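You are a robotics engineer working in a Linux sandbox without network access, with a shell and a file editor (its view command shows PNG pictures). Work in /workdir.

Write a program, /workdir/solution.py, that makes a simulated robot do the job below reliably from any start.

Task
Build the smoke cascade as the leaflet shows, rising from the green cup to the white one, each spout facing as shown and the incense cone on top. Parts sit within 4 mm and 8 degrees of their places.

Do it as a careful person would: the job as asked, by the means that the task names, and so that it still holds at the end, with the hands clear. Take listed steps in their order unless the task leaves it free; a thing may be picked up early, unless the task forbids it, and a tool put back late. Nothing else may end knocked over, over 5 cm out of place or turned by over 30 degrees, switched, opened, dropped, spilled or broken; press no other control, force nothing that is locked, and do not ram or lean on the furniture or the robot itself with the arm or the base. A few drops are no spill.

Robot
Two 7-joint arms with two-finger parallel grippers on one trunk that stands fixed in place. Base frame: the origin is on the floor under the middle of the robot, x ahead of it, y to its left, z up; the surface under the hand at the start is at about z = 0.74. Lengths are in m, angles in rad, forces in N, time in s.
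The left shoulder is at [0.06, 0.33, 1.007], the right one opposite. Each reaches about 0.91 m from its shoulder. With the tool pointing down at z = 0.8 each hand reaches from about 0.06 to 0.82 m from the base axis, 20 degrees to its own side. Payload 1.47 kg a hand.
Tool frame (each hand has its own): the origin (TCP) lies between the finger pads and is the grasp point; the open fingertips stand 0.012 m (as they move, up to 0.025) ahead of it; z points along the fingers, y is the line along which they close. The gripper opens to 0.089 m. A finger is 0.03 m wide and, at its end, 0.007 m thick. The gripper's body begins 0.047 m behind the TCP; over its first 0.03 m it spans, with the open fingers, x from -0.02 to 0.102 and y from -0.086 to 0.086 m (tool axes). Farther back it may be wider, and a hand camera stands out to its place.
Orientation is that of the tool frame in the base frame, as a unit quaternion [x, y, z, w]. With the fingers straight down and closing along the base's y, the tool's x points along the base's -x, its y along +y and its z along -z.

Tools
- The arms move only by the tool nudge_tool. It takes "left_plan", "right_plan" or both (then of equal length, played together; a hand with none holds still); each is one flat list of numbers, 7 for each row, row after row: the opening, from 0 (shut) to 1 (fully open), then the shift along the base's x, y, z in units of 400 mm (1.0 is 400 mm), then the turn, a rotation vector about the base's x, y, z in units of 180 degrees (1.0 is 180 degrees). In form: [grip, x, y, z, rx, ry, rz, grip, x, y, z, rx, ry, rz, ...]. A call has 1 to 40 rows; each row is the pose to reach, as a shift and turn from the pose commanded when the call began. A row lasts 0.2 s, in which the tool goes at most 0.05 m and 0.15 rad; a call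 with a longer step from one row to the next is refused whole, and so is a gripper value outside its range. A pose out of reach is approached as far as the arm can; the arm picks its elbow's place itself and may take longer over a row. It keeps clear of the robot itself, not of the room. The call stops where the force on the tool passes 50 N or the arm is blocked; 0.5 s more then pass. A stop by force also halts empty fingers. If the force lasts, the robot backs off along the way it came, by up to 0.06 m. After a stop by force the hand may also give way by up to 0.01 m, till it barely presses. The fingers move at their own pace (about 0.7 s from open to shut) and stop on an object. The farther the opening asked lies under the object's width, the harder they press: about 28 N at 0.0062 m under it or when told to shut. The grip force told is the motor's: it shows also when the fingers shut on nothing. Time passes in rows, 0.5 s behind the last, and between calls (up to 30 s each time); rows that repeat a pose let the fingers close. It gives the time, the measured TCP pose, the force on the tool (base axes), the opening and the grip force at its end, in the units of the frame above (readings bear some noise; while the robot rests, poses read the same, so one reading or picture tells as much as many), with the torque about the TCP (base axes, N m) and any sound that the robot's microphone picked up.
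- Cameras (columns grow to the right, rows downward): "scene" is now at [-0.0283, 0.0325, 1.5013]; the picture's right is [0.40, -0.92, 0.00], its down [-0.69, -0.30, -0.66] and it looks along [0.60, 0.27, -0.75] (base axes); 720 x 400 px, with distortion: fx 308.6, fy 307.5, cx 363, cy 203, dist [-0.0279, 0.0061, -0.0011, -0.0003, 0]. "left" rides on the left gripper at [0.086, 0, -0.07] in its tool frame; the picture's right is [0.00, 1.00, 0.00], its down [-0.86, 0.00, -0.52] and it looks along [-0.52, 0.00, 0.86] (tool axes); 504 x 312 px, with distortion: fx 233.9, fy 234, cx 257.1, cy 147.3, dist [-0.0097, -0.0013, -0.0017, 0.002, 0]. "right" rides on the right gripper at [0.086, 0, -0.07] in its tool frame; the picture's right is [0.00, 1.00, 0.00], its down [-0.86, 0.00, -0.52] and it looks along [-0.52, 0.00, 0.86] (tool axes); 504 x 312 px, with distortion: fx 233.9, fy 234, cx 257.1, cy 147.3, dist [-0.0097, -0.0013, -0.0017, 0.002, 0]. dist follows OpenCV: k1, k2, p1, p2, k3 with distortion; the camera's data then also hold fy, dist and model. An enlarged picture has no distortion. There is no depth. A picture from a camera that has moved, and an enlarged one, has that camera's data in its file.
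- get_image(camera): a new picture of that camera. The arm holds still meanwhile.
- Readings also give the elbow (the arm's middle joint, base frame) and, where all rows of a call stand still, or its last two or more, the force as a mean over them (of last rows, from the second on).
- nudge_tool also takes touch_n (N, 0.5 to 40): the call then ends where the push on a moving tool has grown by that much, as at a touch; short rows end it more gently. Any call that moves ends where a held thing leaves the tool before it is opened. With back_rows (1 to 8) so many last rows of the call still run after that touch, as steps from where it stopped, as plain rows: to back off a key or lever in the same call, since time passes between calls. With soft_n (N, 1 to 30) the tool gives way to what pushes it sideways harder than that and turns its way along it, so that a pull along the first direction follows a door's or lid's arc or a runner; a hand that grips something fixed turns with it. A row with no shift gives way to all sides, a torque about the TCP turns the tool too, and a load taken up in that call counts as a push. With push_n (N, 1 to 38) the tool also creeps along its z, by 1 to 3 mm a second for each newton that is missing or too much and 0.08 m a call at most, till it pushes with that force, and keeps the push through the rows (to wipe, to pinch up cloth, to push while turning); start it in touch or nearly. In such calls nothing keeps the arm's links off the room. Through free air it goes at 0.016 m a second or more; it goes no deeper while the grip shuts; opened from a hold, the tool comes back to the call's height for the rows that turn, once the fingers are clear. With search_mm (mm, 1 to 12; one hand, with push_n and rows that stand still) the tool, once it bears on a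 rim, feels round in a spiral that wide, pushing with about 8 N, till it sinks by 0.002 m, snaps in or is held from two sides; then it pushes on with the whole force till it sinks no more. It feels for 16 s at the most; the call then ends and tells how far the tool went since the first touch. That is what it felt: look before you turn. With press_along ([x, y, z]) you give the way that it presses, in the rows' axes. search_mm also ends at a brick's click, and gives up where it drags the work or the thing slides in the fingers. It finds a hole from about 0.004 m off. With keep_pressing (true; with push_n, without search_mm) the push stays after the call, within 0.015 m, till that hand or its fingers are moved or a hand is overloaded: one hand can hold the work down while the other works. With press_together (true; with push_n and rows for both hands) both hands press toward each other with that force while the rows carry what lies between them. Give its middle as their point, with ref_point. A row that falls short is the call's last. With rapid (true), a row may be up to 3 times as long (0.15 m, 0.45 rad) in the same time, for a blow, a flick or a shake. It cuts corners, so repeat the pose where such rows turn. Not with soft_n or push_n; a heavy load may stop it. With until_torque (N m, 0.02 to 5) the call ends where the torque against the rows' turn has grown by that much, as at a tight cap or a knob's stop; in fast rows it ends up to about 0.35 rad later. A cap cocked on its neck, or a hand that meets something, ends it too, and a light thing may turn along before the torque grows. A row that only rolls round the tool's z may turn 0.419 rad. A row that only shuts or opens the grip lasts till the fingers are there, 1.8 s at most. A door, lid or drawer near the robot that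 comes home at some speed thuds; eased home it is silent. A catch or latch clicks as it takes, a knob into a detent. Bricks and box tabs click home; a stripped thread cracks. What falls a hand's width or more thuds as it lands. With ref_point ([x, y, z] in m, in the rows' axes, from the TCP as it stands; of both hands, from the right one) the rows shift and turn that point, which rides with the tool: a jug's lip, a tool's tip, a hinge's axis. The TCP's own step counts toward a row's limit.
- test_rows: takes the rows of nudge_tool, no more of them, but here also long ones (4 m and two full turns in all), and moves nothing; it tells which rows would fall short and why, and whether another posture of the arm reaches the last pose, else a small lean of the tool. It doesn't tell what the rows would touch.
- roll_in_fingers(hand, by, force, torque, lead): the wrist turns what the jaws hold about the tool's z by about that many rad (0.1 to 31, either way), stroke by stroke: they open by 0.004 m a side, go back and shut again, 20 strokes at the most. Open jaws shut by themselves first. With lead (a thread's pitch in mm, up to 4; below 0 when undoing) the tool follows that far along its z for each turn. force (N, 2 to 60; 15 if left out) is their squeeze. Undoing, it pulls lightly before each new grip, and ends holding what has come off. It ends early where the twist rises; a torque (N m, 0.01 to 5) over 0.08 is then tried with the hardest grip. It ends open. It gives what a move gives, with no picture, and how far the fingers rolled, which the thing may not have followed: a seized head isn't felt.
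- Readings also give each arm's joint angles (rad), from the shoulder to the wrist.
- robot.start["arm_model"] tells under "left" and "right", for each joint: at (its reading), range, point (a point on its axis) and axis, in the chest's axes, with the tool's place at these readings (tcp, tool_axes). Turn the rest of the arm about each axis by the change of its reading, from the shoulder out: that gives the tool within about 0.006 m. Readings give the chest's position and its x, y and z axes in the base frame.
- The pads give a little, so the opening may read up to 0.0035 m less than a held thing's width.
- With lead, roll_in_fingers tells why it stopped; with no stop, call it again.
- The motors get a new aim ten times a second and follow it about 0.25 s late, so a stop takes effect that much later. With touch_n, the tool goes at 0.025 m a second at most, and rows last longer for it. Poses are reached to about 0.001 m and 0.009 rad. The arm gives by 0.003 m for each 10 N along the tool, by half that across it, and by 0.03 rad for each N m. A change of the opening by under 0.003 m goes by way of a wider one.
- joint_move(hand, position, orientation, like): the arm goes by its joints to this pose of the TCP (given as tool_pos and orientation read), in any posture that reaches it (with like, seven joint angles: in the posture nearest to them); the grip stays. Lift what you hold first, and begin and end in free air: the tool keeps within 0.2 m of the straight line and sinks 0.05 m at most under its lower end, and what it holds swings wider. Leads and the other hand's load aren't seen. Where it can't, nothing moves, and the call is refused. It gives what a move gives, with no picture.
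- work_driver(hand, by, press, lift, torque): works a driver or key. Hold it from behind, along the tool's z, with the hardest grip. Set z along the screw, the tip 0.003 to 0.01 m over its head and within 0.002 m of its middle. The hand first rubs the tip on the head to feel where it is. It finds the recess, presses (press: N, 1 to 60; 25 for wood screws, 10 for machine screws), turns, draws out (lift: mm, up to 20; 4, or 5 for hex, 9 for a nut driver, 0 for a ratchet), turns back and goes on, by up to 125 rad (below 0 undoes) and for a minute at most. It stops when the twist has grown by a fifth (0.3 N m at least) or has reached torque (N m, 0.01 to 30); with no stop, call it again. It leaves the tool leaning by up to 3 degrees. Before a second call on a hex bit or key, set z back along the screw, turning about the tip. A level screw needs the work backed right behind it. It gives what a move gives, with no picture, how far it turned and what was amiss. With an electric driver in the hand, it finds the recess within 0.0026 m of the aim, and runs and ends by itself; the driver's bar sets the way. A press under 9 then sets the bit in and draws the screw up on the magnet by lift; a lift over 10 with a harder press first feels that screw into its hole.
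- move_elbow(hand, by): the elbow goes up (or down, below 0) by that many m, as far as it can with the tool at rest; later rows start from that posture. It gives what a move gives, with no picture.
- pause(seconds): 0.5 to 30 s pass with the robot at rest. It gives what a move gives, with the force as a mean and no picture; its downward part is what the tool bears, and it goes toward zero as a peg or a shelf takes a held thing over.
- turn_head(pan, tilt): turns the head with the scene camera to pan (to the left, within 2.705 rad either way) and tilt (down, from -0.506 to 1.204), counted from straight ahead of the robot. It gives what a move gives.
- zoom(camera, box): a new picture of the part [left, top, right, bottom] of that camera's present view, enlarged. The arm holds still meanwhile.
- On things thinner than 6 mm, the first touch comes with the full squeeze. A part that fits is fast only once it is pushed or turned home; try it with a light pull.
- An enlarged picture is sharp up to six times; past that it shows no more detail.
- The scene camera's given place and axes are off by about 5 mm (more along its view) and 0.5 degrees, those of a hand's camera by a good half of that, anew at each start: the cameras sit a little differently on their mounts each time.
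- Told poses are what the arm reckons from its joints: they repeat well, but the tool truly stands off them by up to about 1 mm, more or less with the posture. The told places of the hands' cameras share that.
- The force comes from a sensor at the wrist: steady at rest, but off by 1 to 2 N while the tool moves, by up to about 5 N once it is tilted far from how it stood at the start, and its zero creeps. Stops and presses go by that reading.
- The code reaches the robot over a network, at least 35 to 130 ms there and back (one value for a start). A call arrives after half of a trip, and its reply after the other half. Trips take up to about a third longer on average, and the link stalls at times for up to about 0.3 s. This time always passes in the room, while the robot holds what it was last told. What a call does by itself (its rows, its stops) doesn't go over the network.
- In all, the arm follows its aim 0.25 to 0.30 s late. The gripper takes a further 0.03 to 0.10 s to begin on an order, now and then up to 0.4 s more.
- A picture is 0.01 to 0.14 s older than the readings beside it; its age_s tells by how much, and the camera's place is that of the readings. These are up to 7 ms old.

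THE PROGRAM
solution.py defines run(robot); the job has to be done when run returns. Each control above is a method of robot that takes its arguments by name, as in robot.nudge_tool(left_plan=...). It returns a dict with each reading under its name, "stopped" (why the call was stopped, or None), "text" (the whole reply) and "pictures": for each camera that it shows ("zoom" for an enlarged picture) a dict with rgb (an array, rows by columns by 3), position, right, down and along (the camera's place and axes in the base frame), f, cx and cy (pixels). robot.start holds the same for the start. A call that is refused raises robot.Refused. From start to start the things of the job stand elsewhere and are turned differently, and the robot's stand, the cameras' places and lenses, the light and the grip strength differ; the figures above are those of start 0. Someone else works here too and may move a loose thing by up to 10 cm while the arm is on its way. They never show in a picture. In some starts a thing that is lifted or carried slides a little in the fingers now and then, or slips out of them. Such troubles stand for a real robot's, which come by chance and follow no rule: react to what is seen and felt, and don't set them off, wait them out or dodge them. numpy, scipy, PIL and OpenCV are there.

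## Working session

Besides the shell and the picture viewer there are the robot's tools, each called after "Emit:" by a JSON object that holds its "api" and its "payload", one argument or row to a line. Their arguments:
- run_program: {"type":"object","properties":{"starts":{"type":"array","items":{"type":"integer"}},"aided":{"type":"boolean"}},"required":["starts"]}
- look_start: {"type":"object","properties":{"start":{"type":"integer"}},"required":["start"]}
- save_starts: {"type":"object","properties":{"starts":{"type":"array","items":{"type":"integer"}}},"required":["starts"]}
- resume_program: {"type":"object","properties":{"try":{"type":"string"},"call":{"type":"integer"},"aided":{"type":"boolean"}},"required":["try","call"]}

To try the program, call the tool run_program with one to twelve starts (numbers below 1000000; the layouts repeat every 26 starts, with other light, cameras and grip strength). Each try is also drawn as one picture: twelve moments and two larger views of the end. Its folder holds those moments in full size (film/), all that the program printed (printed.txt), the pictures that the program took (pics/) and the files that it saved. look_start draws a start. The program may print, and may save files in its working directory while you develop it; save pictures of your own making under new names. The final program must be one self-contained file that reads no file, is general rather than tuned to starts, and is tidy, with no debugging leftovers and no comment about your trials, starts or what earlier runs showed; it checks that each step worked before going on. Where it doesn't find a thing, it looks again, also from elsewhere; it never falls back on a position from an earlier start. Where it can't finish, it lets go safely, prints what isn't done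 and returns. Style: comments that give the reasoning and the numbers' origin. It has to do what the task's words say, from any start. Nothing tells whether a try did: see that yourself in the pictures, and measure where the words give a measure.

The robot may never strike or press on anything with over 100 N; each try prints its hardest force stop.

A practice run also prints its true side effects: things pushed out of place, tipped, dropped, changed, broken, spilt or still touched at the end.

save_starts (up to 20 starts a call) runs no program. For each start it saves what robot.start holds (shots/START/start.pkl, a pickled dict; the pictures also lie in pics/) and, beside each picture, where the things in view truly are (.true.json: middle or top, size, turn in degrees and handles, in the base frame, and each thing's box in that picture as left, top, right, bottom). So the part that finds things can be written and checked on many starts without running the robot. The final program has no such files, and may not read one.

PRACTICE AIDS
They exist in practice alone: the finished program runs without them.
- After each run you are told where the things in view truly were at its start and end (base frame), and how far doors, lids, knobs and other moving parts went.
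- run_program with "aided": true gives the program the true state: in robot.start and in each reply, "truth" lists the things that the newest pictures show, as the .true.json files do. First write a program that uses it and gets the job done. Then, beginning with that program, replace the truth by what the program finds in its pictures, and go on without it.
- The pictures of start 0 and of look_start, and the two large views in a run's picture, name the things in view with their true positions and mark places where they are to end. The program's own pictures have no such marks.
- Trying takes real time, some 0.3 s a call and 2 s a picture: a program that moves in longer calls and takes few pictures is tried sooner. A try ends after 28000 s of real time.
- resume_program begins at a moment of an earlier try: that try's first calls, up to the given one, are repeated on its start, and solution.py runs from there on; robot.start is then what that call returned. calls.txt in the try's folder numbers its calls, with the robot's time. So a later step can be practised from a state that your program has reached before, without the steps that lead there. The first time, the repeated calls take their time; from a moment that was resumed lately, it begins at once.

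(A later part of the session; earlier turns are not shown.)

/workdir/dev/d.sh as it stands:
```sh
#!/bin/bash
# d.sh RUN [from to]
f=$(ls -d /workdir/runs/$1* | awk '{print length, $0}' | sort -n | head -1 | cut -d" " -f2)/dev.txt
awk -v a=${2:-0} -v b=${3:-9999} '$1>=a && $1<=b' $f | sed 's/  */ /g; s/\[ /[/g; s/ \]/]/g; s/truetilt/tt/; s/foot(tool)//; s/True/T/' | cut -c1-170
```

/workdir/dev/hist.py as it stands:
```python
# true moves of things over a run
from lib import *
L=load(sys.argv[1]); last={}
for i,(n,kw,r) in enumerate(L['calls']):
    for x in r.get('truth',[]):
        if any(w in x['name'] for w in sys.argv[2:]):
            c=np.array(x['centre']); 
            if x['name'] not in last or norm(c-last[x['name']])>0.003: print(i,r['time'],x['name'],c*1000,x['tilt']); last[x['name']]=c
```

```bash
cd /workdir/dev; for s in 96 44 70 18; do echo == $s; ./d.sh 047_start$s | grep -A5 "PLAN tow" | cut -c1-140; python3 hist.py 047_start$s "stem holder" | tail -2 | cut -c1-140; done; echo; ./d.sh 047_start96 392 425 | cut -c1-160; python3 hist.py 047_start96 "brass cone collar" | cut -c1-140 | head -8
```

```text
== 96
 213.1 #152 PLAN tow by longest stem left c3.0 [-8.7 28.7 -0.]
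 226.0 #156 v33 track longest stem T m0.93 sh0.85 d[-0.1 -0.3] -0.0 err [-0.7 -1. 0.] -0.1 tt 0
 229.8 #158 lower 25.0 left -0.3 F[-0.5, 0.4, 0.5] side[-0.3 -0.1]
 238.5 #165 v34 track stem holder T m0.84 sh0.93 d[-0.5 -0.1] 0.1 err [-1.3 -0.4 0.] -0.1 tt 0
 243.1 #167 v35 track long stem T m0.52 sh0.74 d[0.8 -0.3] -0.5 err [0.6 0.3 0.] -0.5 tt 0
 243.1 #167 PLAN long stem left c3.6 w12 tilt-24 post[61.3 -0.5] 0.1s
28 40.7 stem holder [803. 283. 752.] 0
159 233.0 stem holder [795. 311. 752.] 0
== 44
 230.3 #168 PLAN tow by longest stem left c3.0 [-8.9 28.6 0.]
 243.1 #172 v39 track longest stem T m0.91 sh0.85 d[-0.6 -0.4] 0.1 err [-0.9 -0.1 0.] 0.3 tt 0
 246.7 #174 lower 25.0 left 0.0 F[0.1, 0.0, 0.2] side[0.3 0.3]
 255.0 #181 v40 track stem holder T m0.81 sh0.92 d[0.9 -0.7] 0.2 err [-0. 0.9 0.] 0.6 tt 0
 259.5 #183 v41 track long stem T m0.51 sh0.74 d[-0.6 -0.6] -0.6 err [0.2 0.5 0.] -0.0 tt 0
 259.5 #183 PLAN long stem left c3.6 w12 tilt-24 post[60.3 -0.5] 0.1s
28 39.8 stem holder [803. 283. 752.] 0
175 249.8 stem holder [795. 310. 752.] 0
== 70
 313.5 #231 PLAN tow by longest stem left c3.0 [-8.7 28.7 -0.]
 326.7 #235 v46 track longest stem T m0.94 sh0.85 d[-0.2 -0.2] 0.0 err [-1.3 -1.1 0.] -0.1 tt 0
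 330.5 #237 lower 25.0 left 0.1 F[0.1, 0.6, 0.1] side[-0.3 0.5]
 339.5 #244 v47 track stem holder T m0.88 sh0.91 d[1.1 -1.1] 0.1 err [-0.3 -0.5 0.] 0.0 tt 0
 344.2 #246 v48 track long stem T m0.51 sh0.74 d[0. 0.5] -0.4 err [-0. 0. 0.] -0.4 tt 0
 344.2 #246 PLAN long stem left c3.6 w12 tilt-24 post[60.8 -0.5] 0.1s
28 41.5 stem holder [803. 283. 752.] 0
238 333.9 stem holder [795. 310. 752.] 0
== 18
 300.6 #240 PLAN tow by longest stem left c2.3 [-8.7 28.7 0.]
 315.6 #244 v43 track longest stem T m0.88 sh0.85 d[0.1 0.3] 0.0 err [-0.1 0.3 0.] -0.2 tt 0
 319.4 #246 lower 25.0 left -0.5 F[-0.4, -0.1, -0.1] side[0.2 -0.4]
 328.2 #253 v44 track stem holder T m0.85 sh0.94 d[0.6 -0.4] 0.5 err [-0.5 1.6 0.] -0.7 tt 0
 332.8 #255 v45 track long stem T m0.54 sh0.74 d[0.9 -0.2] -0.4 err [-0.1 1.5 0.] -1.1 tt 0
 332.8 #255 PLAN long stem left c3.6 w12 tilt-24 post[59.9 -0.5] 0.1s
28 41.5 stem holder [803. 283. 752.] 0
247 322.7 stem holder [795. 310. 752.] 0

 402.3 #289 v58 track collar T m0.81 sh1.00 d[-1.5 -0.2] 0.0 err [-1. -1.3 0.6] -0.0 tt 0
 405.9 #291 lower 25.0 left -0.1 F[0.1, 0.1, -0.4] side[-0.1 0.]
 408.3 #293 PRINT Trying again: the fingers shut to 18.8 mm and missed the collar.
 408.3 #293 STATE
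 411.4 #296 v59 track collar False m0.05 sh1.00 d[-23.5 -24.5] 0.0 err [-66.5 43.2 0.6] 0.0 tt 0
 415.5 #298 v60 track collar False m0.04 sh1.00 d[-18.5 -27.9] 0.0 err [-61.5 39.8 0.6] 0.0 tt 0
 417.2 #300 v61 find collar T 1.1s lean6 err [-0.9 -1.3 2.] -0.0 tt 0
 424.3 #304 v62 pin collar T 1.5s lean0 up0.0 err [-0.2 -0.9 0.7] -0.0 tt 0 1:0.90 177:0.68 1:0.90 160:0.69 167:0.74 167:0.70 167:0.74 168:0.74 1:0.91
0 1.9 brass cone collar [ 493. -220.  753.] 0
289 403.5 brass cone collar [ 529. -278.  753.] 0
290 405.9 brass cone collar [ 535. -289.  753.] 0
313 445.8 brass cone collar [ 536. -290.  782.] 0
314 447.6 brass cone collar [ 536. -290.  807.] 0
315 450.8 brass cone collar [519. 134. 943.] 0
316 451.8 brass cone collar [518. 133. 916.] 0
318 453.7 brass cone collar [522. 121. 914.] 0
```

Emit:
{"api": "run_program", "payload": {
  "starts": [108,109,110,111,112,113,114,115,116,117,118,119],
  "aided": false
}}

```text
start 108: the program ran to its end; ended at 430 s after 326 calls; force stops 0; side effects: none; picture: runs/048_start108/film.png
truly, at the start (base frame, m): black basin middle [0.654, 0.03, 0.753], turned -89.0 degrees; shortest stem middle [0.677, 0.256, 0.773], turned -103.0 degrees; green spouted cup middle [0.601, -0.247, 0.756], turned -119.0 degrees; short stem middle [0.698, 0.345, 0.785], turned -103.0 degrees; yellow spouted cup middle [0.468, 0.01, 0.756], turned -93.0 degrees; long stem middle [0.667, 0.211, 0.797], turned -103.0 degrees; blue spouted cup middle [0.57, -0.141, 0.756], turned 161.0 degrees; longest stem middle [0.688, 0.301, 0.809], turned -103.0 degrees; white spouted cup middle [0.581, 0.291, 0.756], turned -24.0 degrees; brass cone collar middle [0.642, -0.364, 0.753], turned -153.0 degrees; incense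 cone middle [0.713, -0.121, 0.758], turned -159.0 degrees; raw paste bar middle [0.452, 0.845, 0.746], turned -90.0 degrees; raw paste bar middle [0.405, 0.845, 0.746], turned -90.0 degrees; raw paste bar middle [0.499, 0.845, 0.746], turned -90.0 degrees; raw paste bar middle [0.546, 0.845, 0.746], turned -90.0 degrees; wooden punch middle [0.595, 0.845, 0.756], turned -90.0 degrees
truly, at the end (base frame, m): black basin middle [0.654, 0.03, 0.753], turned -89.0 degrees; shortest stem middle [0.637, -0.015, 0.773], turned -88.0 degrees; green spouted cup middle [0.63, -0.015, 0.803], turned -177.0 degrees; short stem middle [0.636, 0.029, 0.785], turned -88.0 degrees; yellow spouted cup middle [0.636, 0.023, 0.827], turned -89.0 degrees; long stem middle [0.68, 0.03, 0.797], turned -179.0 degrees; blue spouted cup middle [0.674, 0.03, 0.851], turned -179.0 degrees; longest stem middle [0.679, 0.074, 0.809], turned 1.0 degrees; white spouted cup middle [0.68, 0.068, 0.875], turned -89.0 degrees; brass cone collar middle [0.68, 0.074, 0.89], turned -107.0 degrees; incense cone middle [0.68, 0.074, 0.916], turned -170.0 degrees
[430s] The smoke cascade is built.

start 109: the program ran to its end; ended at 471 s after 337 calls; force stops 0; side effects: none; picture: runs/048_start109/film.png
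truly, at the start (base frame, m): black basin middle [0.61, -0.031, 0.753], turned 32.0 degrees; shortest stem middle [0.694, 0.264, 0.773], turned -97.0 degrees; green spouted cup middle [0.616, -0.234, 0.756], turned -12.0 degrees; short stem middle [0.705, 0.355, 0.785], turned -97.0 degrees; yellow spouted cup middle [0.588, 0.342, 0.756], turned 157.0 degrees; long stem middle [0.688, 0.218, 0.797], turned -97.0 degrees; blue spouted cup middle [0.522, -0.197, 0.756], turned 15.0 degrees; longest stem middle [0.7, 0.309, 0.809], turned -97.0 degrees; white spouted cup middle [0.507, 0.221, 0.756], turned -67.0 degrees; brass cone collar middle [0.611, 0.17, 0.753], turned 38.0 degrees; incense cone middle [0.577, -0.301, 0.758], turned -8.0 degrees; raw paste bar middle [0.452, 0.845, 0.746], turned -90.0 degrees; raw paste bar middle [0.499, 0.845, 0.746], turned -90.0 degrees; raw paste bar middle [0.405, 0.845, 0.746], turned -90.0 degrees; raw paste bar middle [0.546, 0.845, 0.746], turned -90.0 degrees; wooden punch middle [0.595, 0.845, 0.756], turned -90.0 degrees
truly, at the end (base frame, m): black basin middle [0.61, -0.031, 0.753], turned 32.0 degrees; shortest stem middle [0.657, -0.022, 0.773], turned -149.0 degrees; green spouted cup middle [0.66, -0.028, 0.803], turned -58.0 degrees; short stem middle [0.619, -0.046, 0.785], turned 32.0 degrees; yellow spouted cup middle [0.625, -0.042, 0.827], turned 32.0 degrees; long stem middle [0.596, -0.008, 0.797], turned -58.0 degrees; blue spouted cup middle [0.6, -0.014, 0.851], turned -58.0 degrees; longest stem middle [0.559, -0.032, 0.809], turned 121.0 degrees; white spouted cup middle [0.564, -0.029, 0.875], turned 32.0 degrees; brass cone collar middle [0.559, -0.032, 0.89], turned 25.0 degrees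; incense cone middle [0.56, -0.032, 0.916], turned 23.0 degrees
[471s] The smoke cascade is built.

start 110: the program ran to its end; ended at 431 s after 323 calls; force stops 0; side effects: none; picture: runs/048_start110/film.png
truly, at the start (base frame, m): black basin middle [0.549, 0.076, 0.753], turned -85.0 degrees; shortest stem middle [0.645, 0.277, 0.773], turned -90.0 degrees; green spouted cup middle [0.582, -0.078, 0.756], turned -105.0 degrees; short stem middle [0.645, 0.369, 0.785], turned -90.0 degrees; yellow spouted cup middle [0.628, 0.465, 0.756], turned -154.0 degrees; long stem middle [0.645, 0.231, 0.797], turned -90.0 degrees; blue spouted cup middle [0.402, 0.079, 0.756], turned -102.0 degrees; longest stem middle [0.645, 0.323, 0.809], turned -90.0 degrees; white spouted cup middle [0.552, 0.283, 0.756], turned -73.0 degrees; brass cone collar middle [0.802, -0.2, 0.753], turned 4.0 degrees; incense cone middle [0.47, -0.196, 0.758], turned 32.0 degrees; stem holder middle [0.645, 0.3, 0.752], turned -90.0 degrees; leaflet middle [0.786, 0.099, 0.873], turned -91.0 degrees
truly, at the end (base frame, m): black basin middle [0.549, 0.076, 0.753], turned -85.0 degrees; shortest stem middle [0.535, 0.031, 0.773], turned -85.0 degrees; green spouted cup middle [0.529, 0.03, 0.803], turned -175.0 degrees; short stem middle [0.531, 0.075, 0.785], turned 95.0 degrees; yellow spouted cup middle [0.532, 0.068, 0.827], turned -86.0 degrees; long stem middle [0.575, 0.079, 0.797], turned -175.0 degrees; blue spouted cup middle [0.569, 0.078, 0.851], turned -175.0 degrees; longest stem middle [0.571, 0.122, 0.809], turned 5.0 degrees; white spouted cup middle [0.572, 0.116, 0.875], turned -85.0 degrees; brass cone collar middle [0.571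, 0.123, 0.89], turned 54.0 degrees; incense cone middle [0.572, 0.123, 0.916], turned 61.0 degrees
[431s] The smoke cascade is built.

start 111: the program ran to its end; ended at 458 s after 329 calls; force stops 0; side effects: none; picture: runs/048_start111/film.png
truly, at the start (base frame, m): black basin middle [0.566, 0.049, 0.753], turned 107.0 degrees; shortest stem middle [0.644, 0.259, 0.773], turned -120.0 degrees; green spouted cup middle [0.617, -0.21, 0.756], turned -166.0 degrees; short stem middle [0.69, 0.339, 0.785], turned -120.0 degrees; yellow spouted cup middle [0.508, 0.3, 0.756], turned 0.0 degrees; long stem middle [0.621, 0.219, 0.797], turned -120.0 degrees; blue spouted cup middle [0.758, -0.261, 0.756], turned -9.0 degrees; longest stem middle [0.667, 0.299, 0.809], turned -120.0 degrees; white spouted cup middle [0.551, 0.453, 0.756], turned -126.0 degrees; brass cone collar middle [0.505, -0.14, 0.753], turned 9.0 degrees; incense cone middle [0.711, -0.015, 0.758], turned 49.0 degrees; stem holder middle [0.656, 0.279, 0.752], turned -120.0 degrees; leaflet middle [0.858, 0.063, 0.873], turned -89.0 degrees
truly, at the end (base frame, m): black basin middle [0.565, 0.049, 0.753], turned 107.0 degrees; shortest stem middle [0.569, 0.097, 0.773], turned -73.0 degrees; green spouted cup middle [0.575, 0.099, 0.803], turned 17.0 degrees; short stem middle [0.583, 0.054, 0.785], turned 107.0 degrees; yellow spouted cup middle [0.581, 0.06, 0.827], turned 107.0 degrees; long stem middle [0.541, 0.041, 0.797], turned 17.0 degrees; blue spouted cup middle [0.546, 0.043, 0.851], turned 17.0 degrees; longest stem middle [0.553, -0.001, 0.809], turned -164.0 degrees; white spouted cup middle [0.552, 0.005, 0.875], turned 107.0 degrees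; brass cone collar middle [0.554, -0.001, 0.89], turned 26.0 degrees; incense cone middle [0.555, -0.002, 0.916], turned -24.0 degrees
[458s] The smoke cascade is built.

start 112: the program ran to its end; ended at 428 s after 325 calls; force stops 0; side effects: none; picture: runs/048_start112/film.png
truly, at the start (base frame, m): black basin middle [0.566, -0.036, 0.753], turned -28.0 degrees; shortest stem middle [0.608, 0.195, 0.773], turned -93.0 degrees; green spouted cup middle [0.674, -0.346, 0.756], turned 147.0 degrees; short stem middle [0.613, 0.287, 0.785], turned -93.0 degrees; yellow spouted cup middle [0.478, 0.306, 0.756], turned -24.0 degrees; long stem middle [0.605, 0.149, 0.797], turned -93.0 degrees; blue spouted cup middle [0.386, -0.058, 0.756], turned -28.0 degrees; longest stem middle [0.61, 0.241, 0.809], turned -93.0 degrees; white spouted cup middle [0.554, 0.402, 0.756], turned -65.0 degrees; brass cone collar middle [0.579, -0.248, 0.753], turned 141.0 degrees; incense cone middle [0.391, -0.226, 0.758], turned 178.0 degrees; stem holder middle [0.609, 0.218, 0.752], turned -93.0 degrees
truly, at the end (base frame, m): black basin middle [0.566, -0.035, 0.753], turned -28.0 degrees; shortest stem middle [0.596, -0.072, 0.773], turned -118.0 degrees; green spouted cup middle [0.593, -0.078, 0.803], turned -118.0 degrees; short stem middle [0.557, -0.051, 0.785], turned -118.0 degrees; yellow spouted cup middle [0.563, -0.054, 0.827], turned -28.0 degrees; long stem middle [0.578, -0.013, 0.797], turned -28.0 degrees; blue spouted cup middle [0.575, -0.018, 0.851], turned -118.0 degrees; longest stem middle [0.539, 0.008, 0.809], turned -28.0 degrees; white spouted cup middle [0.545, 0.006, 0.875], turned -27.0 degrees; brass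 cone collar middle [0.539, 0.008, 0.89], turned 159.0 degrees; incense cone middle [0.539, 0.008, 0.916], turned -164.0 degrees
[428s] The smoke cascade is built.

start 113: the program ran to its end; ended at 593 s after 399 calls; force stops 0; side effects: none; picture: runs/048_start113/film.png
truly, at the start (base frame, m): black basin middle [0.662, 0.067, 0.753], turned -93.0 degrees; shortest stem middle [0.677, 0.296, 0.773], turned -93.0 degrees; green spouted cup middle [0.662, -0.128, 0.756], turned -84.0 degrees; short stem middle [0.682, 0.388, 0.785], turned -93.0 degrees; yellow spouted cup middle [0.506, 0.254, 0.756], turned -25.0 degrees; long stem middle [0.675, 0.25, 0.797], turned -93.0 degrees; blue spouted cup middle [0.504, 0.113, 0.756], turned -117.0 degrees; longest stem middle [0.68, 0.342, 0.809], turned -93.0 degrees; white spouted cup middle [0.507, 0.425, 0.756], turned 100.0 degrees; brass cone collar middle [0.535, -0.208, 0.753], turned 37.0 degrees; incense cone middle [0.64, -0.213, 0.758], turned 22.0 degrees; raw paste bar middle [0.405, 0.895, 0.746], turned -90.0 degrees; leaflet middle [0.864, 0.065, 0.873], turned -90.0 degrees; raw paste bar middle [0.452, 0.895, 0.746], turned -90.0 degrees; raw paste bar middle [0.499, 0.895, 0.746], turned -90.0 degrees
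truly, at the end (base frame, m): black basin middle [0.661, 0.067, 0.753], turned -93.0 degrees; shortest stem middle [0.64, 0.025, 0.773], turned -93.0 degrees; green spouted cup middle [0.634, 0.025, 0.803], turned 177.0 degrees; short stem middle [0.643, 0.068, 0.785], turned -92.0 degrees; yellow spouted cup middle [0.643, 0.062, 0.827], turned -88.0 degrees; long stem middle [0.687, 0.066, 0.797], turned -4.0 degrees; blue spouted cup middle [0.681, 0.066, 0.851], turned 176.0 degrees; longest stem middle [0.689, 0.11, 0.809], turned -3.0 degrees; white spouted cup middle [0.689, 0.104, 0.875], turned -93.0 degrees; brass cone collar middle [0.689, 0.11, 0.89], turned -5.0 degrees; incense cone middle [0.689, 0.11, 0.916], turned 47.0 degrees
[365s] Trying again: the collar has slipped out of the fingers.
[593s] The smoke cascade is built.

start 114: the program ran to its end; ended at 417 s after 327 calls; force stops 0; side effects: none; picture: runs/048_start114/film.png
truly, at the start (base frame, m): black basin middle [0.497, -0.009, 0.753], turned -179.0 degrees; shortest stem middle [0.471, 0.181, 0.773], turned -79.0 degrees; green spouted cup middle [0.343, -0.058, 0.756], turned 72.0 degrees; short stem middle [0.453, 0.271, 0.785], turned -79.0 degrees; yellow spouted cup middle [0.369, 0.219, 0.756], turned 109.0 degrees; long stem middle [0.48, 0.136, 0.797], turned -79.0 degrees; blue spouted cup middle [0.435, -0.27, 0.756], turned -36.0 degrees; longest stem middle [0.462, 0.226, 0.809], turned -79.0 degrees; white spouted cup middle [0.693, 0.349, 0.756], turned 98.0 degrees; brass cone collar middle [0.296, -0.298, 0.753], turned -179.0 degrees; incense cone middle [0.328, -0.178, 0.758], turned 10.0 degrees; stem holder middle [0.467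, 0.204, 0.752], turned -79.0 degrees; leaflet middle [0.708, -0.002, 0.873], turned -92.0 degrees
truly, at the end (base frame, m): black basin middle [0.497, -0.009, 0.753], turned -179.0 degrees; shortest stem middle [0.453, 0.008, 0.773], turned -89.0 degrees; green spouted cup middle [0.454, 0.014, 0.803], turned 91.0 degrees; short stem middle [0.497, 0.009, 0.785], turned 1.0 degrees; yellow spouted cup middle [0.491, 0.009, 0.827], turned -180.0 degrees; long stem middle [0.498, -0.035, 0.797], turned 179.0 degrees; blue spouted cup middle [0.498, -0.029, 0.851], turned 86.0 degrees; longest stem middle [0.542, -0.034, 0.809], turned -89.0 degrees; white spouted cup middle [0.536, -0.034, 0.875], turned -179.0 degrees; brass cone collar middle [0.542, -0.035, 0.89], turned -155.0 degrees; incense cone middle [0.542, -0.036, 0.916], turned 20.0 degrees
[417s] The smoke cascade is built.

start 115: the program ran to its end; ended at 466 s after 343 calls; force stops 0; side effects: none; picture: runs/048_start115/film.png
truly, at the start (base frame, m): black basin middle [0.695, 0.015, 0.753], turned -90.0 degrees; shortest stem middle [0.728, 0.229, 0.773], turned -80.0 degrees; green spouted cup middle [0.754, -0.293, 0.756], turned 16.0 degrees; short stem middle [0.712, 0.32, 0.785], turned -80.0 degrees; yellow spouted cup middle [0.526, 0.104, 0.756], turned -53.0 degrees; long stem middle [0.737, 0.184, 0.797], turned -80.0 degrees; blue spouted cup middle [0.7, -0.145, 0.756], turned 84.0 degrees; longest stem middle [0.72, 0.274, 0.809], turned -80.0 degrees; white spouted cup middle [0.615, 0.222, 0.756], turned 103.0 degrees; brass cone collar middle [0.659, -0.267, 0.753], turned 118.0 degrees; incense cone middle [0.557, -0.096, 0.758], turned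 -37.0 degrees; raw paste bar middle [0.455, 0.845, 0.746], turned -90.0 degrees; raw paste bar middle [0.502, 0.845, 0.746], turned -90.0 degrees; raw paste bar middle [0.549, 0.845, 0.746], turned -90.0 degrees; raw paste bar middle [0.596, 0.845, 0.746], turned -90.0 degrees; wooden punch middle [0.645, 0.845, 0.756], turned -90.0 degrees
truly, at the end (base frame, m): black basin middle [0.695, 0.015, 0.753], turned -90.0 degrees; shortest stem middle [0.677, -0.029, 0.773], turned 0.0 degrees; green spouted cup middle [0.671, -0.03, 0.803], turned -179.0 degrees; short stem middle [0.677, 0.015, 0.785], turned -89.0 degrees; yellow spouted cup middle [0.677, 0.009, 0.827], turned -90.0 degrees; long stem middle [0.721, 0.015, 0.797], turned 0.0 degrees; blue spouted cup middle [0.715, 0.015, 0.851], turned -180.0 degrees; longest stem middle [0.721, 0.059, 0.809], turned -90.0 degrees; white spouted cup middle [0.721, 0.053, 0.875], turned -89.0 degrees; brass cone collar middle [0.722, 0.059, 0.89], turned 140.0 degrees; incense cone middle [0.722, 0.059, 0.916], turned 8.0 degrees
[466s] The smoke cascade is built.

start 116: the program ran to its end; ended at 504 s after 352 calls; force stops 0; side effects: none; picture: runs/048_start116/film.png
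truly, at the start (base frame, m): black basin middle [0.554, 0.107, 0.753], turned -150.0 degrees; shortest stem middle [0.673, 0.326, 0.773], turned -87.0 degrees; green spouted cup middle [0.638, -0.226, 0.756], turned -13.0 degrees; short stem middle [0.669, 0.418, 0.785], turned -87.0 degrees; yellow spouted cup middle [0.542, 0.342, 0.756], turned 75.0 degrees; long stem middle [0.675, 0.28, 0.797], turned -87.0 degrees; blue spouted cup middle [0.543, -0.294, 0.756], turned -128.0 degrees; longest stem middle [0.671, 0.372, 0.809], turned -87.0 degrees; white spouted cup middle [0.502, 0.461, 0.756], turned 50.0 degrees; brass cone collar middle [0.509, -0.167, 0.753], turned 0.0 degrees; incense cone middle [0.707, -0.037, 0.758], turned 84.0 degrees; raw paste bar middle [0.405, 0.945, 0.746], turned -90.0 degrees; raw paste bar middle [0.452, 0.945, 0.746], turned -90.0 degrees; raw paste bar middle [0.499, 0.945, 0.746], turned -90.0 degrees
truly, at the end (base frame, m): black basin middle [0.554, 0.107, 0.753], turned -150.0 degrees; shortest stem middle [0.507, 0.1, 0.773], turned -149.0 degrees; green spouted cup middle [0.504, 0.105, 0.803], turned 121.0 degrees; yellow spouted cup middle [0.54, 0.119, 0.827], turned -149.0 degrees; long stem middle [0.568, 0.084, 0.797], turned 120.0 degrees; blue spouted cup middle [0.564, 0.089, 0.851], turned 122.0 degrees; longest stem middle [0.605, 0.107, 0.809], turned -59.0 degrees; white spouted cup middle [0.6, 0.103, 0.875], turned -149.0 degrees; brass cone collar middle [0.605, 0.106, 0.89], turned 25.0 degrees; incense cone middle [0.606, 0.106, 0.916], turned 115.0 degrees
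[273s] Trying again: the blue cup has slipped out of the fingers.
[504s] The smoke cascade is built.

start 117: the program ran to its end; ended at 487 s after 329 calls; force stops 0; side effects: none; picture: runs/048_start117/film.png
truly, at the start (base frame, m): black basin middle [0.632, 0.025, 0.753], turned -99.0 degrees; shortest stem middle [0.714, 0.228, 0.773], turned -85.0 degrees; green spouted cup middle [0.672, -0.267, 0.756], turned -158.0 degrees; short stem middle [0.706, 0.32, 0.785], turned -85.0 degrees; yellow spouted cup middle [0.637, -0.154, 0.756], turned 85.0 degrees; long stem middle [0.718, 0.182, 0.797], turned -85.0 degrees; blue spouted cup middle [0.686, -0.406, 0.756], turned -172.0 degrees; longest stem middle [0.71, 0.274, 0.809], turned -85.0 degrees; white spouted cup middle [0.571, 0.186, 0.756], turned 119.0 degrees; brass cone collar middle [0.475, -0.169, 0.753], turned -53.0 degrees; incense cone middle [0.781, 0.016, 0.758], turned 59.0 degrees; raw paste bar middle [0.502, 0.845, 0.746], turned -90.0 degrees; raw paste bar middle [0.455, 0.845, 0.746], turned -90.0 degrees; raw paste bar middle [0.549, 0.845, 0.746], turned -90.0 degrees; raw paste bar middle [0.596, 0.845, 0.746], turned -90.0 degrees; wooden punch middle [0.645, 0.845, 0.756], turned -90.0 degrees
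truly, at the end (base frame, m): black basin middle [0.632, 0.025, 0.753], turned -99.0 degrees; shortest stem middle [0.607, -0.015, 0.773], turned -99.0 degrees; green spouted cup middle [0.601, -0.014, 0.803], turned 171.0 degrees; short stem middle [0.614, 0.028, 0.785], turned 81.0 degrees; yellow spouted cup middle [0.613, 0.022, 0.827], turned -99.0 degrees; long stem middle [0.658, 0.021, 0.797], turned -99.0 degrees; blue spouted cup middle [0.652, 0.022, 0.851], turned 171.0 degrees; longest stem middle [0.665, 0.064, 0.809], turned -9.0 degrees; white spouted cup middle [0.664, 0.059, 0.875], turned -99.0 degrees; brass cone collar middle [0.665, 0.065, 0.89], turned -14.0 degrees; incense cone middle [0.665, 0.065, 0.916], turned 49.0 degrees
[487s] The smoke cascade is built.

start 118: the program ran to its end; ended at 450 s after 335 calls; force stops 0; side effects: none; picture: runs/048_start118/film.png
truly, at the start (base frame, m): black basin middle [0.621, 0.029, 0.753], turned -100.0 degrees; shortest stem middle [0.643, 0.226, 0.773], turned -93.0 degrees; green spouted cup middle [0.538, -0.281, 0.756], turned -101.0 degrees; short stem middle [0.647, 0.318, 0.785], turned -93.0 degrees; yellow spouted cup middle [0.546, 0.205, 0.756], turned -115.0 degrees; long stem middle [0.641, 0.18, 0.797], turned -93.0 degrees; blue spouted cup middle [0.508, -0.163, 0.756], turned -79.0 degrees; longest stem middle [0.645, 0.272, 0.809], turned -93.0 degrees; white spouted cup middle [0.485, 0.356, 0.756], turned 86.0 degrees; brass cone collar middle [0.736, -0.212, 0.753], turned -61.0 degrees; incense cone middle [0.654, -0.364, 0.758], turned 103.0 degrees; raw paste bar middle [0.452, 0.845, 0.746], turned -90.0 degrees; raw paste bar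 middle [0.499, 0.845, 0.746], turned -90.0 degrees; raw paste bar middle [0.405, 0.845, 0.746], turned -90.0 degrees; raw paste bar middle [0.546, 0.845, 0.746], turned -90.0 degrees; wooden punch middle [0.595, 0.845, 0.756], turned -90.0 degrees
truly, at the end (base frame, m): black basin middle [0.621, 0.029, 0.753], turned -100.0 degrees; shortest stem middle [0.595, -0.011, 0.773], turned -101.0 degrees; green spouted cup middle [0.589, -0.01, 0.803], turned 169.0 degrees; short stem middle [0.603, 0.032, 0.785], turned -100.0 degrees; yellow spouted cup middle [0.602, 0.026, 0.827], turned -100.0 degrees; blue spouted cup middle [0.64, 0.025, 0.851], turned 170.0 degrees; longest stem middle [0.654, 0.067, 0.809], turned -10.0 degrees; white spouted cup middle [0.653, 0.062, 0.875], turned -99.0 degrees; brass cone collar middle [0.654, 0.068, 0.89], turned -5.0 degrees; incense cone middle [0.655, 0.068, 0.916], turned 139.0 degrees
[450s] The smoke cascade is built.

start 119: the program ran to its end; ended at 501 s after 336 calls; force stops 0; side effects: none; picture: runs/048_start119/film.png
truly, at the start (base frame, m): black basin middle [0.696, 0.088, 0.753], turned -98.0 degrees; shortest stem middle [0.724, 0.328, 0.773], turned -88.0 degrees; green spouted cup middle [0.679, -0.193, 0.756], turned 151.0 degrees; short stem middle [0.721, 0.42, 0.785], turned -88.0 degrees; yellow spouted cup middle [0.53, 0.026, 0.756], turned -172.0 degrees; long stem middle [0.725, 0.282, 0.797], turned -88.0 degrees; blue spouted cup middle [0.701, -0.089, 0.756], turned 115.0 degrees; longest stem middle [0.723, 0.374, 0.809], turned -88.0 degrees; white spouted cup middle [0.592, 0.44, 0.756], turned 19.0 degrees; brass cone collar middle [0.525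, -0.045, 0.753], turned -169.0 degrees; incense cone middle [0.768, -0.117, 0.758], turned 129.0 degrees; raw paste bar middle [0.455, 0.895, 0.746], turned -90.0 degrees; raw paste bar middle [0.502, 0.895, 0.746], turned -90.0 degrees; raw paste bar middle [0.549, 0.895, 0.746], turned -90.0 degrees; raw paste bar middle [0.596, 0.895, 0.746], turned -90.0 degrees
truly, at the end (base frame, m): black basin middle [0.696, 0.088, 0.753], turned -98.0 degrees; green spouted cup middle [0.665, 0.048, 0.803], turned 171.0 degrees; short stem middle [0.678, 0.091, 0.785], turned -98.0 degrees; yellow spouted cup middle [0.677, 0.084, 0.827], turned -98.0 degrees; long stem middle [0.721, 0.084, 0.797], turned -98.0 degrees; blue spouted cup middle [0.716, 0.085, 0.851], turned 172.0 degrees; longest stem middle [0.728, 0.128, 0.809], turned -99.0 degrees; white spouted cup middle [0.727, 0.122, 0.875], turned -98.0 degrees; brass cone collar middle [0.728, 0.127, 0.89], turned -110.0 degrees; incense cone middle [0.729, 0.127, 0.916], turned 164.0 degrees
[501s] The smoke cascade is built.
```

```bash
cd /workdir/dev; cat mk.sh; awk 'length>100' src/*.py; wc -l src/*.py; grep -h "track leaflet" ../runs/048_*/dev.txt | head -20
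```

```text
#!/bin/bash
cd /workdir/dev
if [ "$1" = final ]; then cat src/[a-y]_*.py > ../solution.py; else cat src/[a-y]_*.py z_dev.py $1 > ../solution.py; fi
python3 -m py_compile ../solution.py && wc -l ../solution.py
   228 src/a_geo.py
   113 src/b_models.py
   220 src/c_vision.py
   270 src/d_arm.py
   534 src/e_bench.py
   807 src/f_job.py
  2172 total
  44.3 #33 v9 track leaflet True m0.71 sh0.23 d[  3.4 -12.8] 0.3 
  41.8 #33 v9 track leaflet True m0.66 sh0.20 d[6.1 6.9] 0.0 
  46.9 #33 v8 track leaflet True m0.71 sh0.24 d[ 1.5 -0.2] -0.6 
  44.4 #33 v8 track leaflet True m0.74 sh0.24 d[-4.6  5.2] 0.7 
  50.4 #35 v8 track leaflet True m0.73 sh0.23 d[ -8.7 -14.9] -0.1 
  43.5 #33 v8 track leaflet True m0.70 sh0.24 d[-4.8  2.8] 0.1 
  44.0 #33 v7 track leaflet True m0.67 sh0.17 d[ 3.8 -1.9] -2.0 
  45.4 #33 v9 track leaflet True m0.71 sh0.39 d[-12.5  -2.6] 0.3 
  43.3 #33 v7 track leaflet True m0.70 sh0.23 d[5.8 4.8] -1.2 
  53.8 #35 v8 track leaflet True m0.72 sh0.45 d[-6.7 12.4] 0.8 
  41.0 #33 v7 track leaflet True m0.69 sh0.27 d[-0.7 -0. ] -0.1 
  47.8 #33 v9 track leaflet True m0.70 sh0.36 d[ 19.9 -10.6] 1.7 
```

```bash
cd /workdir/dev; ./mk.sh final; grep -n -i "truth\|pickle\|open(\|start 0\|layout\|trial\|debug" ../solution.py; md5sum ../solution.py; cat src/a_geo.py src/b_models.py
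```

```text
2172 ../solution.py
90d689a9e30da3f1a91fc83fbf19235b  ../solution.py
"""Builds the smoke cascade: four stems and cups in the basin, then the collar and the cone.

The cameras give no depth, but each thing has a known shape and rests on a known level. So it is
found by laying the outline of its model on the edges of a picture: roughly from the head, then
to a millimetre or two from the hand that is to work there. A part is looked at before it is
taken, between the fingers and after it is let go, and it is felt home by the force at the wrist.
What has been moved or dropped is sought, stood up if need be, and fitted anew.

Lengths are in m and angles in rad, unless they are marked otherwise. A pose is a 4 x 4 matrix.
A thing's own frame has its origin under its middle, on the face that it stands on, and z up.
"""

import collections
import contextlib
import copy
import itertools
import operator

import cv2
import numpy as np
from scipy.spatial import cKDTree
from scipy.spatial.transform import Rotation

MM = 0.001
DEG = np.pi / 180
UP = np.array([0.0, 0.0, 1.0])
first, second = operator.itemgetter(0), operator.itemgetter(1)


# ---------------------------------------------------------------- poses

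def pose(shift=(0, 0, 0), turn=(0, 0, 0)):
    """A pose from a position and a rotation vector."""
    T = np.eye(4)
    T[:3, :3] = cv2.Rodrigues(np.array(turn, float))[0]
    T[:3, 3] = shift
    return T


def upright(x, y, z, yaw=0.0):
    return pose((x, y, z), (0, 0, yaw))


def inv(T):
    back = np.eye(4)
    back[:3, :3] = T[:3, :3].T
    back[:3, 3] = -T[:3, :3].T @ T[:3, 3]
    return back


def apply(T, points):
    return np.asarray(points) @ T[:3, :3].T + T[:3, 3]


def shifted(T, by):
    T = T.copy()
    T[:3, 3] += by
    return T


def turned(T, turn, about):
    """T turned by a rotation vector about a point, both in the base frame."""
    return pose(about, turn) @ pose(-np.asarray(about)) @ T


def turn_between(A, B):
    """The rotation vector, in base axes, that takes A's orientation to B's."""
    return Rotation.from_matrix(B[:3, :3] @ A[:3, :3].T).as_rotvec()


def apart(A, B):
    """The distance and the angle between two poses."""
    return np.array([norm((A - B)[:3, 3]), norm(turn_between(A, B))])


def swing(a, b):
    """The shortest rotation vector that takes direction a to direction b."""
    axis = np.cross(a, b)
    return unit(axis) * np.arctan2(norm(axis), np.dot(a, b))


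def yaw_of(T):
    return np.arctan2(T[1, 0] - T[0, 1], T[0, 0] + T[1, 1])


def lean_of(T):
    return np.arccos(np.clip(T[2, 2], -1, 1))


def stands(T):
    return lean_of(T) < DEG


def wrap(angle, period=2 * np.pi):
    return (angle + period / 2) % period - period / 2


def norm(v):
    return np.linalg.norm(v, axis=-1)


def unit(v):
    return v / np.maximum(norm(v), 1e-12)[..., None]


def grid(*axes):
    return np.stack(np.meshgrid(*axes, indexing="ij"), -1).reshape(-1, len(axes))


def level_grid(reach, step):
    steps = np.arange(-round(reach / step), round(reach / step) + 1) * step
    return grid(steps, steps, [0.0])


def ball(centre, radius):
    """Six points that span a ball."""
    return centre + np.vstack([np.eye(3), -np.eye(3)]) * radius


# ---------------------------------------------------------------- meshes

class Mesh:
    """Skins stretched over stacks of rings, and lines drawn on them (all given in mm). An edge
    whose faces meet at more than sharp degrees is a crease, which shows from every side."""

    def __init__(self, stacks, lines=(), sharp=60):
        vertices, faces, count = [], [], 0
        for stack in stacks:
            stack = np.array(stack, float)
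            index = count + np.arange(stack[..., 0].size).reshape(stack.shape[:2])
            a, b = index[:-1], np.roll(index, -1, 1)[:-1]
            d, c = index[1:], np.roll(index, -1, 1)[1:]
            faces += [np.stack(t, -1).reshape(-1, 3) for t in ((a, b, c), (a, c, d))]
            vertices.append(stack.reshape(-1, 3))
            count += index.size
        lines = np.array(lines, float).reshape(-1, 3)
        self.V = np.vstack(vertices + [lines]) * MM
        self.F = np.vstack(faces)
        self.lines = count + np.arange(len(lines)).reshape(-1, 2)
        corners = self.V[self.F]
        cross = np.cross(corners[:, 1] - corners[:, 0], corners[:, 2] - corners[:, 0])
        self.normal = cross / np.maximum(norm(cross), 1e-30)[:, None]
        self.centre = corners.mean(1)
        # After sorting, the two faces that share an edge follow each other.
        ends = np.sort(self.F[:, [0, 1, 1, 2, 2, 0]].reshape(-1, 2), 1)
        order = np.lexsort(ends.T)
        pair = np.flatnonzero((ends[order[1:]] == ends[order[:-1]]).all(1))
        self.edges = ends[order[pair]]
        self.sides = np.stack([order[pair] // 3, order[pair + 1] // 3], 1)
        self.crease = self.normal[self.sides].prod(1).sum(1) < np.cos(sharp * DEG)

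    def moved(self, T):
        mesh = copy.copy(self)
        mesh.V, mesh.centre = apply(T, self.V), apply(T, self.centre)
        mesh.normal = self.normal @ T[:3, :3].T
        return mesh

    def facing(self, eye):
        return ((eye - self.centre) * self.normal).sum(1) > 0

    def hides(self, eye, points):
        """Which of the points this mesh covers as seen from eye (all in its own frame). A face
        has to be 0.4 mm nearer than a point, so that it doesn't hide its own edges."""
        front = self.facing(eye)
        a, b, c = (self.V[self.F[front, k]] - eye for k in range(3))
        rays = points - eye
        hit = np.ones((len(rays), len(a)), bool)
        for p, q in ((a, b), (b, c), (c, a)):
            hit &= rays @ np.cross(p, q).T <= 0
        ray, face = np.nonzero(hit)
        normal = self.normal[front][face]
        share = (normal * a[face]).sum(1) / ((normal * rays[ray]).sum(1) - 1e-15)
        hidden = np.zeros(len(rays), bool)
        hidden[ray[(share > 0) & ((1 - share) * norm(rays[ray]) > 0.4 * MM)]] = True
        return hidden

    def cloud(self, spacing):
        """Points about spacing apart on the skin, the face that it stands on left out."""
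        faces = self.V[self.F[self.centre[:, 2] > 0.1 * MM]]
        cuts = np.ceil(norm(faces - np.roll(faces, 1, 1)).max(1) / spacing).astype(int)
        points = []
        for n in np.unique(cuts):
            shares = np.array([(i, j, n - i - j) for i in range(n + 1) for j in range(n + 1 - i)])
            points.append((shares / n @ faces[cuts == n]).reshape(-1, 3))
        points = np.vstack(points)
        return points[np.unique(np.round(points / spacing), axis=0, return_index=True)[1]]


def circle(radius, z, n=32, x=0.0, y=0.0, lobes=0.0):
    """A ring; lobes is the depth of the eight scallops of a cup's rim, as a share of radius."""
    a = np.arange(n) * 2 * np.pi / n
    r = max(radius, 0.01) * (1 - lobes * (1 - np.cos(8 * a)) / 2)
    return np.stack([x + r * np.cos(a), y + r * np.sin(a), np.full(n, float(z))], 1)


def square(half, z, n=32, x=0.0, y=0.0):
    ring = circle(1, 0, n)
    return ring / np.abs(ring).max(1, keepdims=True) * half + [x, y, z]


def oblong(a, b, z, cut=0.01, steps=2):
    """A ring of half sides a and b whose corners are cut, or with more steps rounded."""
    t = (np.arange(4)[:, None] + np.linspace(0, 1, steps)).ravel() * np.pi / 2
    sx, sy = np.repeat([1, -1, -1, 1], steps), np.repeat([1, 1, -1, -1], steps)
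    return np.stack([sx * (a - cut) + cut * np.cos(t), sy * (b - cut) + cut * np.sin(t),
                     np.full(len(t), float(z))], 1)


def capped(rings):
    """A stack of rings with both ends closed."""
    def shrunk(ring):
        return ring.mean(0) + (ring - ring.mean(0)) * 1e-3

    rings = [np.array(ring, float) for ring in rings]
    return [shrunk(rings[0])] + rings + [shrunk(rings[-1])]


def block(x0, x1, y0, y1, z0, z1):
    return capped([[(x0, y0, z), (x1, y0, z), (x1, y1, z), (x0, y1, z)] for z in (z0, z1)])


def lathe(profile, n=32):
    """The stack of a round body, from its profile as (radius, height)."""
    return [circle(r, z, n) for r, z in profile]


def loop(points):
    return list(zip(points, np.roll(points, -1, 0)))


# ---------------------------------------------------------------- the kit

TABLE = 0.74                    # the height of the work surface, from the robot's description

# All sizes of the kit are in mm, measured in enlarged pictures of it.
STEM_FOOT = 8.0                 # a stem's foot over the table, in the holder as in the basin
BASIN_FLOOR = 4.0
SOCKET_TOP = 28.0               # the mouths of the basin's sockets
CUP_DEPTH = 11.0                # how far a stem enters a cup's foot
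CUP_RIM = 32.3
COLLAR_SEAT = 18.0              # where the collar's foot rests in the white cup
COLLAR_TOP = 27.3
POCKET_FLOOR = 21.3             # where the cone's foot rests in the collar
SLOTS = (-69, -23, 23, 69)      # the holes along the holder
BOARD_FACE = np.array([-0.866, 0, 0.5])     # the leaflet's board leans back by 30 degrees

# The leaflet's steps, lowest tier first: the stem and its length, its socket in the basin's frame,
# the cup and its radius, and the way its spout faces in that frame. Each of the upper three spouts
# points at the cup below it.
Tier = collections.namedtuple("Tier", "stem length socket cup radius spout")
TIERS = (Tier("shortest", 50, (44, -18), "green", 29.0, -90 * DEG),
         Tier("short", 74, (0, -18), "yellow", 27.2, 0.0),
         Tier("long", 98, (0, 26), "blue", 25.4, -90 * DEG),
         Tier("longest", 122, (-44, 26), "white", 23.6, 0.0))


def basin_mesh():
    """A dish with four round sockets, each with a square hole that widens at its mouth."""
    dish = lathe([(0, 0), (80, 0), (84, 8), (87, 18.5), (86.4, 19.9), (85, 20.5), (83.6, 19.9),
                  (83, 18.5), (78, 8), (72, BASIN_FLOOR), (0, BASIN_FLOOR)], 48)
    sockets = [[circle(16, BASIN_FLOOR, 32, x, y), circle(14.15, SOCKET_TOP, 32, x, y),
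                square(8, SOCKET_TOP, 32, x, y), square(6.2, SOCKET_TOP - 2, 32, x, y),
                square(6.2, STEM_FOOT, 32, x, y)] for x, y in (tier.socket for tier in TIERS)]
    return Mesh([dish] + sockets, sharp=40)


def holder_mesh():
    """A wooden block with the mouths of its four holes drawn on top."""
    mouths = [line for x in SLOTS for line in loop(oblong(8, 8, 24.01)[::2] + [x, 0, 0])]
    return Mesh([block(-95, 95, -25, 25, 0, 24)], mouths)


def leaflet_mesh():
    """A 420 x 300 board with the frames of its pictures, which show better than its own edge."""
    def on_board(y, up, out):
        return (0, y, 3) + up * np.cross((0, 1, 0), BOARD_FACE) + out * BOARD_FACE

    corners = (-210, 0), (-210, 300), (210, 300), (210, 0)
    board = capped([[on_board(y, up, out) for y, up in corners] for out in (-4, 0)])
    frames = [((-200, up), (200, up)) for up in (7, 94.5, 182, 270)]
    frames += [((y, 94.5 if y in (-120, 40) else 7), (y, 270)) for y in range(-200, 201, 80)]
    return Mesh([board], [on_board(y, up, 0.1) for line in frames for y, up in line])


def stem_mesh(length):
    """A bar 12 mm square, with all edges bevelled by 1.2 mm."""
    rings = (oblong(4.8, 4.8, 0), oblong(6, 6, 1.2, 1.2),
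             oblong(6, 6, length - 1.2, 1.2), oblong(4.8, 4.8, length))
    return Mesh([capped(rings)], loop(rings[1]) + loop(rings[2]))


def cup_mesh(R):
    """A scalloped bowl of radius R on a foot with a square hole; its spout points along x."""
    def gutter(x, half, low, high):
        side = [(half, low), (half, high), (half - 2.5, high), (half - 2.5, low + 1.9)]
        return [(x, y, z) for y, z in side] + [(x, -y, z) for y, z in side[::-1]]

    n = 48
    foot = [circle(0, CUP_DEPTH, n), square(6.2, CUP_DEPTH, n), square(6.2, 2, n),
            square(8, 0, n), circle(13.1, 0, n), circle(13.1, 12, n)]
    # Radius, height and the share of the scallops' depth: up the outside and down the inside.
    wall = [(R - 3.5, 19.3, 0.4), (R - 0.3, 24, 0.83), (R, CUP_RIM - 1.1, 1),
            (R - 0.33, CUP_RIM - 0.33, 1), (R - 1.1, CUP_RIM, 1), (R - 1.9, CUP_RIM, 1),
            (R - 2.67, CUP_RIM - 0.33, 1), (R - 3, CUP_RIM - 1.1, 1), (R - 4, 25, 0.6),
            (R - 8, 20, 0), (0, 16, 0)]
    bowl = [circle(r, z, n, lobes=0.07 * share) for r, z, share in wall]
    spout = capped([gutter(R - 3, 6.5, 21.5, 31.35), gutter(R + 11, 5.05, 21.25, 25.2)])
    return Mesh([foot + bowl, spout])


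def collar_mesh():
    """A waisted brass sleeve with the cone's pocket on top."""
    return Mesh([lathe([(0, 0), (11.2, 0), (11.2, 2.4), (9.85, 4.2), (9.85, 12.2), (12.05, 15.1),
                        (12.05, COLLAR_TOP), (9.4, COLLAR_TOP), (8.25, COLLAR_TOP - 1.3),
                        (8.25, POCKET_FLOOR), (2.95, POCKET_FLOOR), (2.95, 1)])], sharp=45)


def cone_mesh():
    return Mesh([lathe([(0, 0), (7.53, 0), (7.53, 17.2), (5.5, 27.5), (1.2, 36.6), (0, 36.6)])])


def fingertip(width):
    """How far ahead of the TCP the fingers end. They swing on links 55 mm long, which gives
    the 12 to 25 mm of the robot's description."""
    return np.sqrt(0.055 ** 2 - (width / 2 - 0.009) ** 2) - 0.0305


def finger_mesh(width, linkage=False):
    """Both fingers in the tool frame, as the hand's camera shows them: the pad, its plate, the
    bar that backs it and, where it only matters what they hide, a block for the linkage."""
    def plate(half, z0, z1, y0, y1, corner):
        x, z, _ = oblong(half, (z1 - z0) / 2, 0, corner, 5).T
        return capped([np.stack([x, np.full(len(x), y), (z0 + z1) / 2 - z], 1) for y in (y0, y1)])

    face, tip = width / 2 / MM, fingertip(width) / MM
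    finger = [plate(15.3, tip - 38, tip - 1, face + 0.08, face + 2, 5),
              plate(15.35, tip - 40, tip, face + 2, face + 6.9, 3.5),
              plate(7.4, tip - 50, tip - 8.2, face + 6.9, face + 13.8, 5.5)]
    if linkage:
        finger.append(block(-15, 15, face + 3, face + 45, -80, tip - 34))
    return Mesh(finger + [np.array(stack) * [-1, -1, 1] for stack in finger])
```

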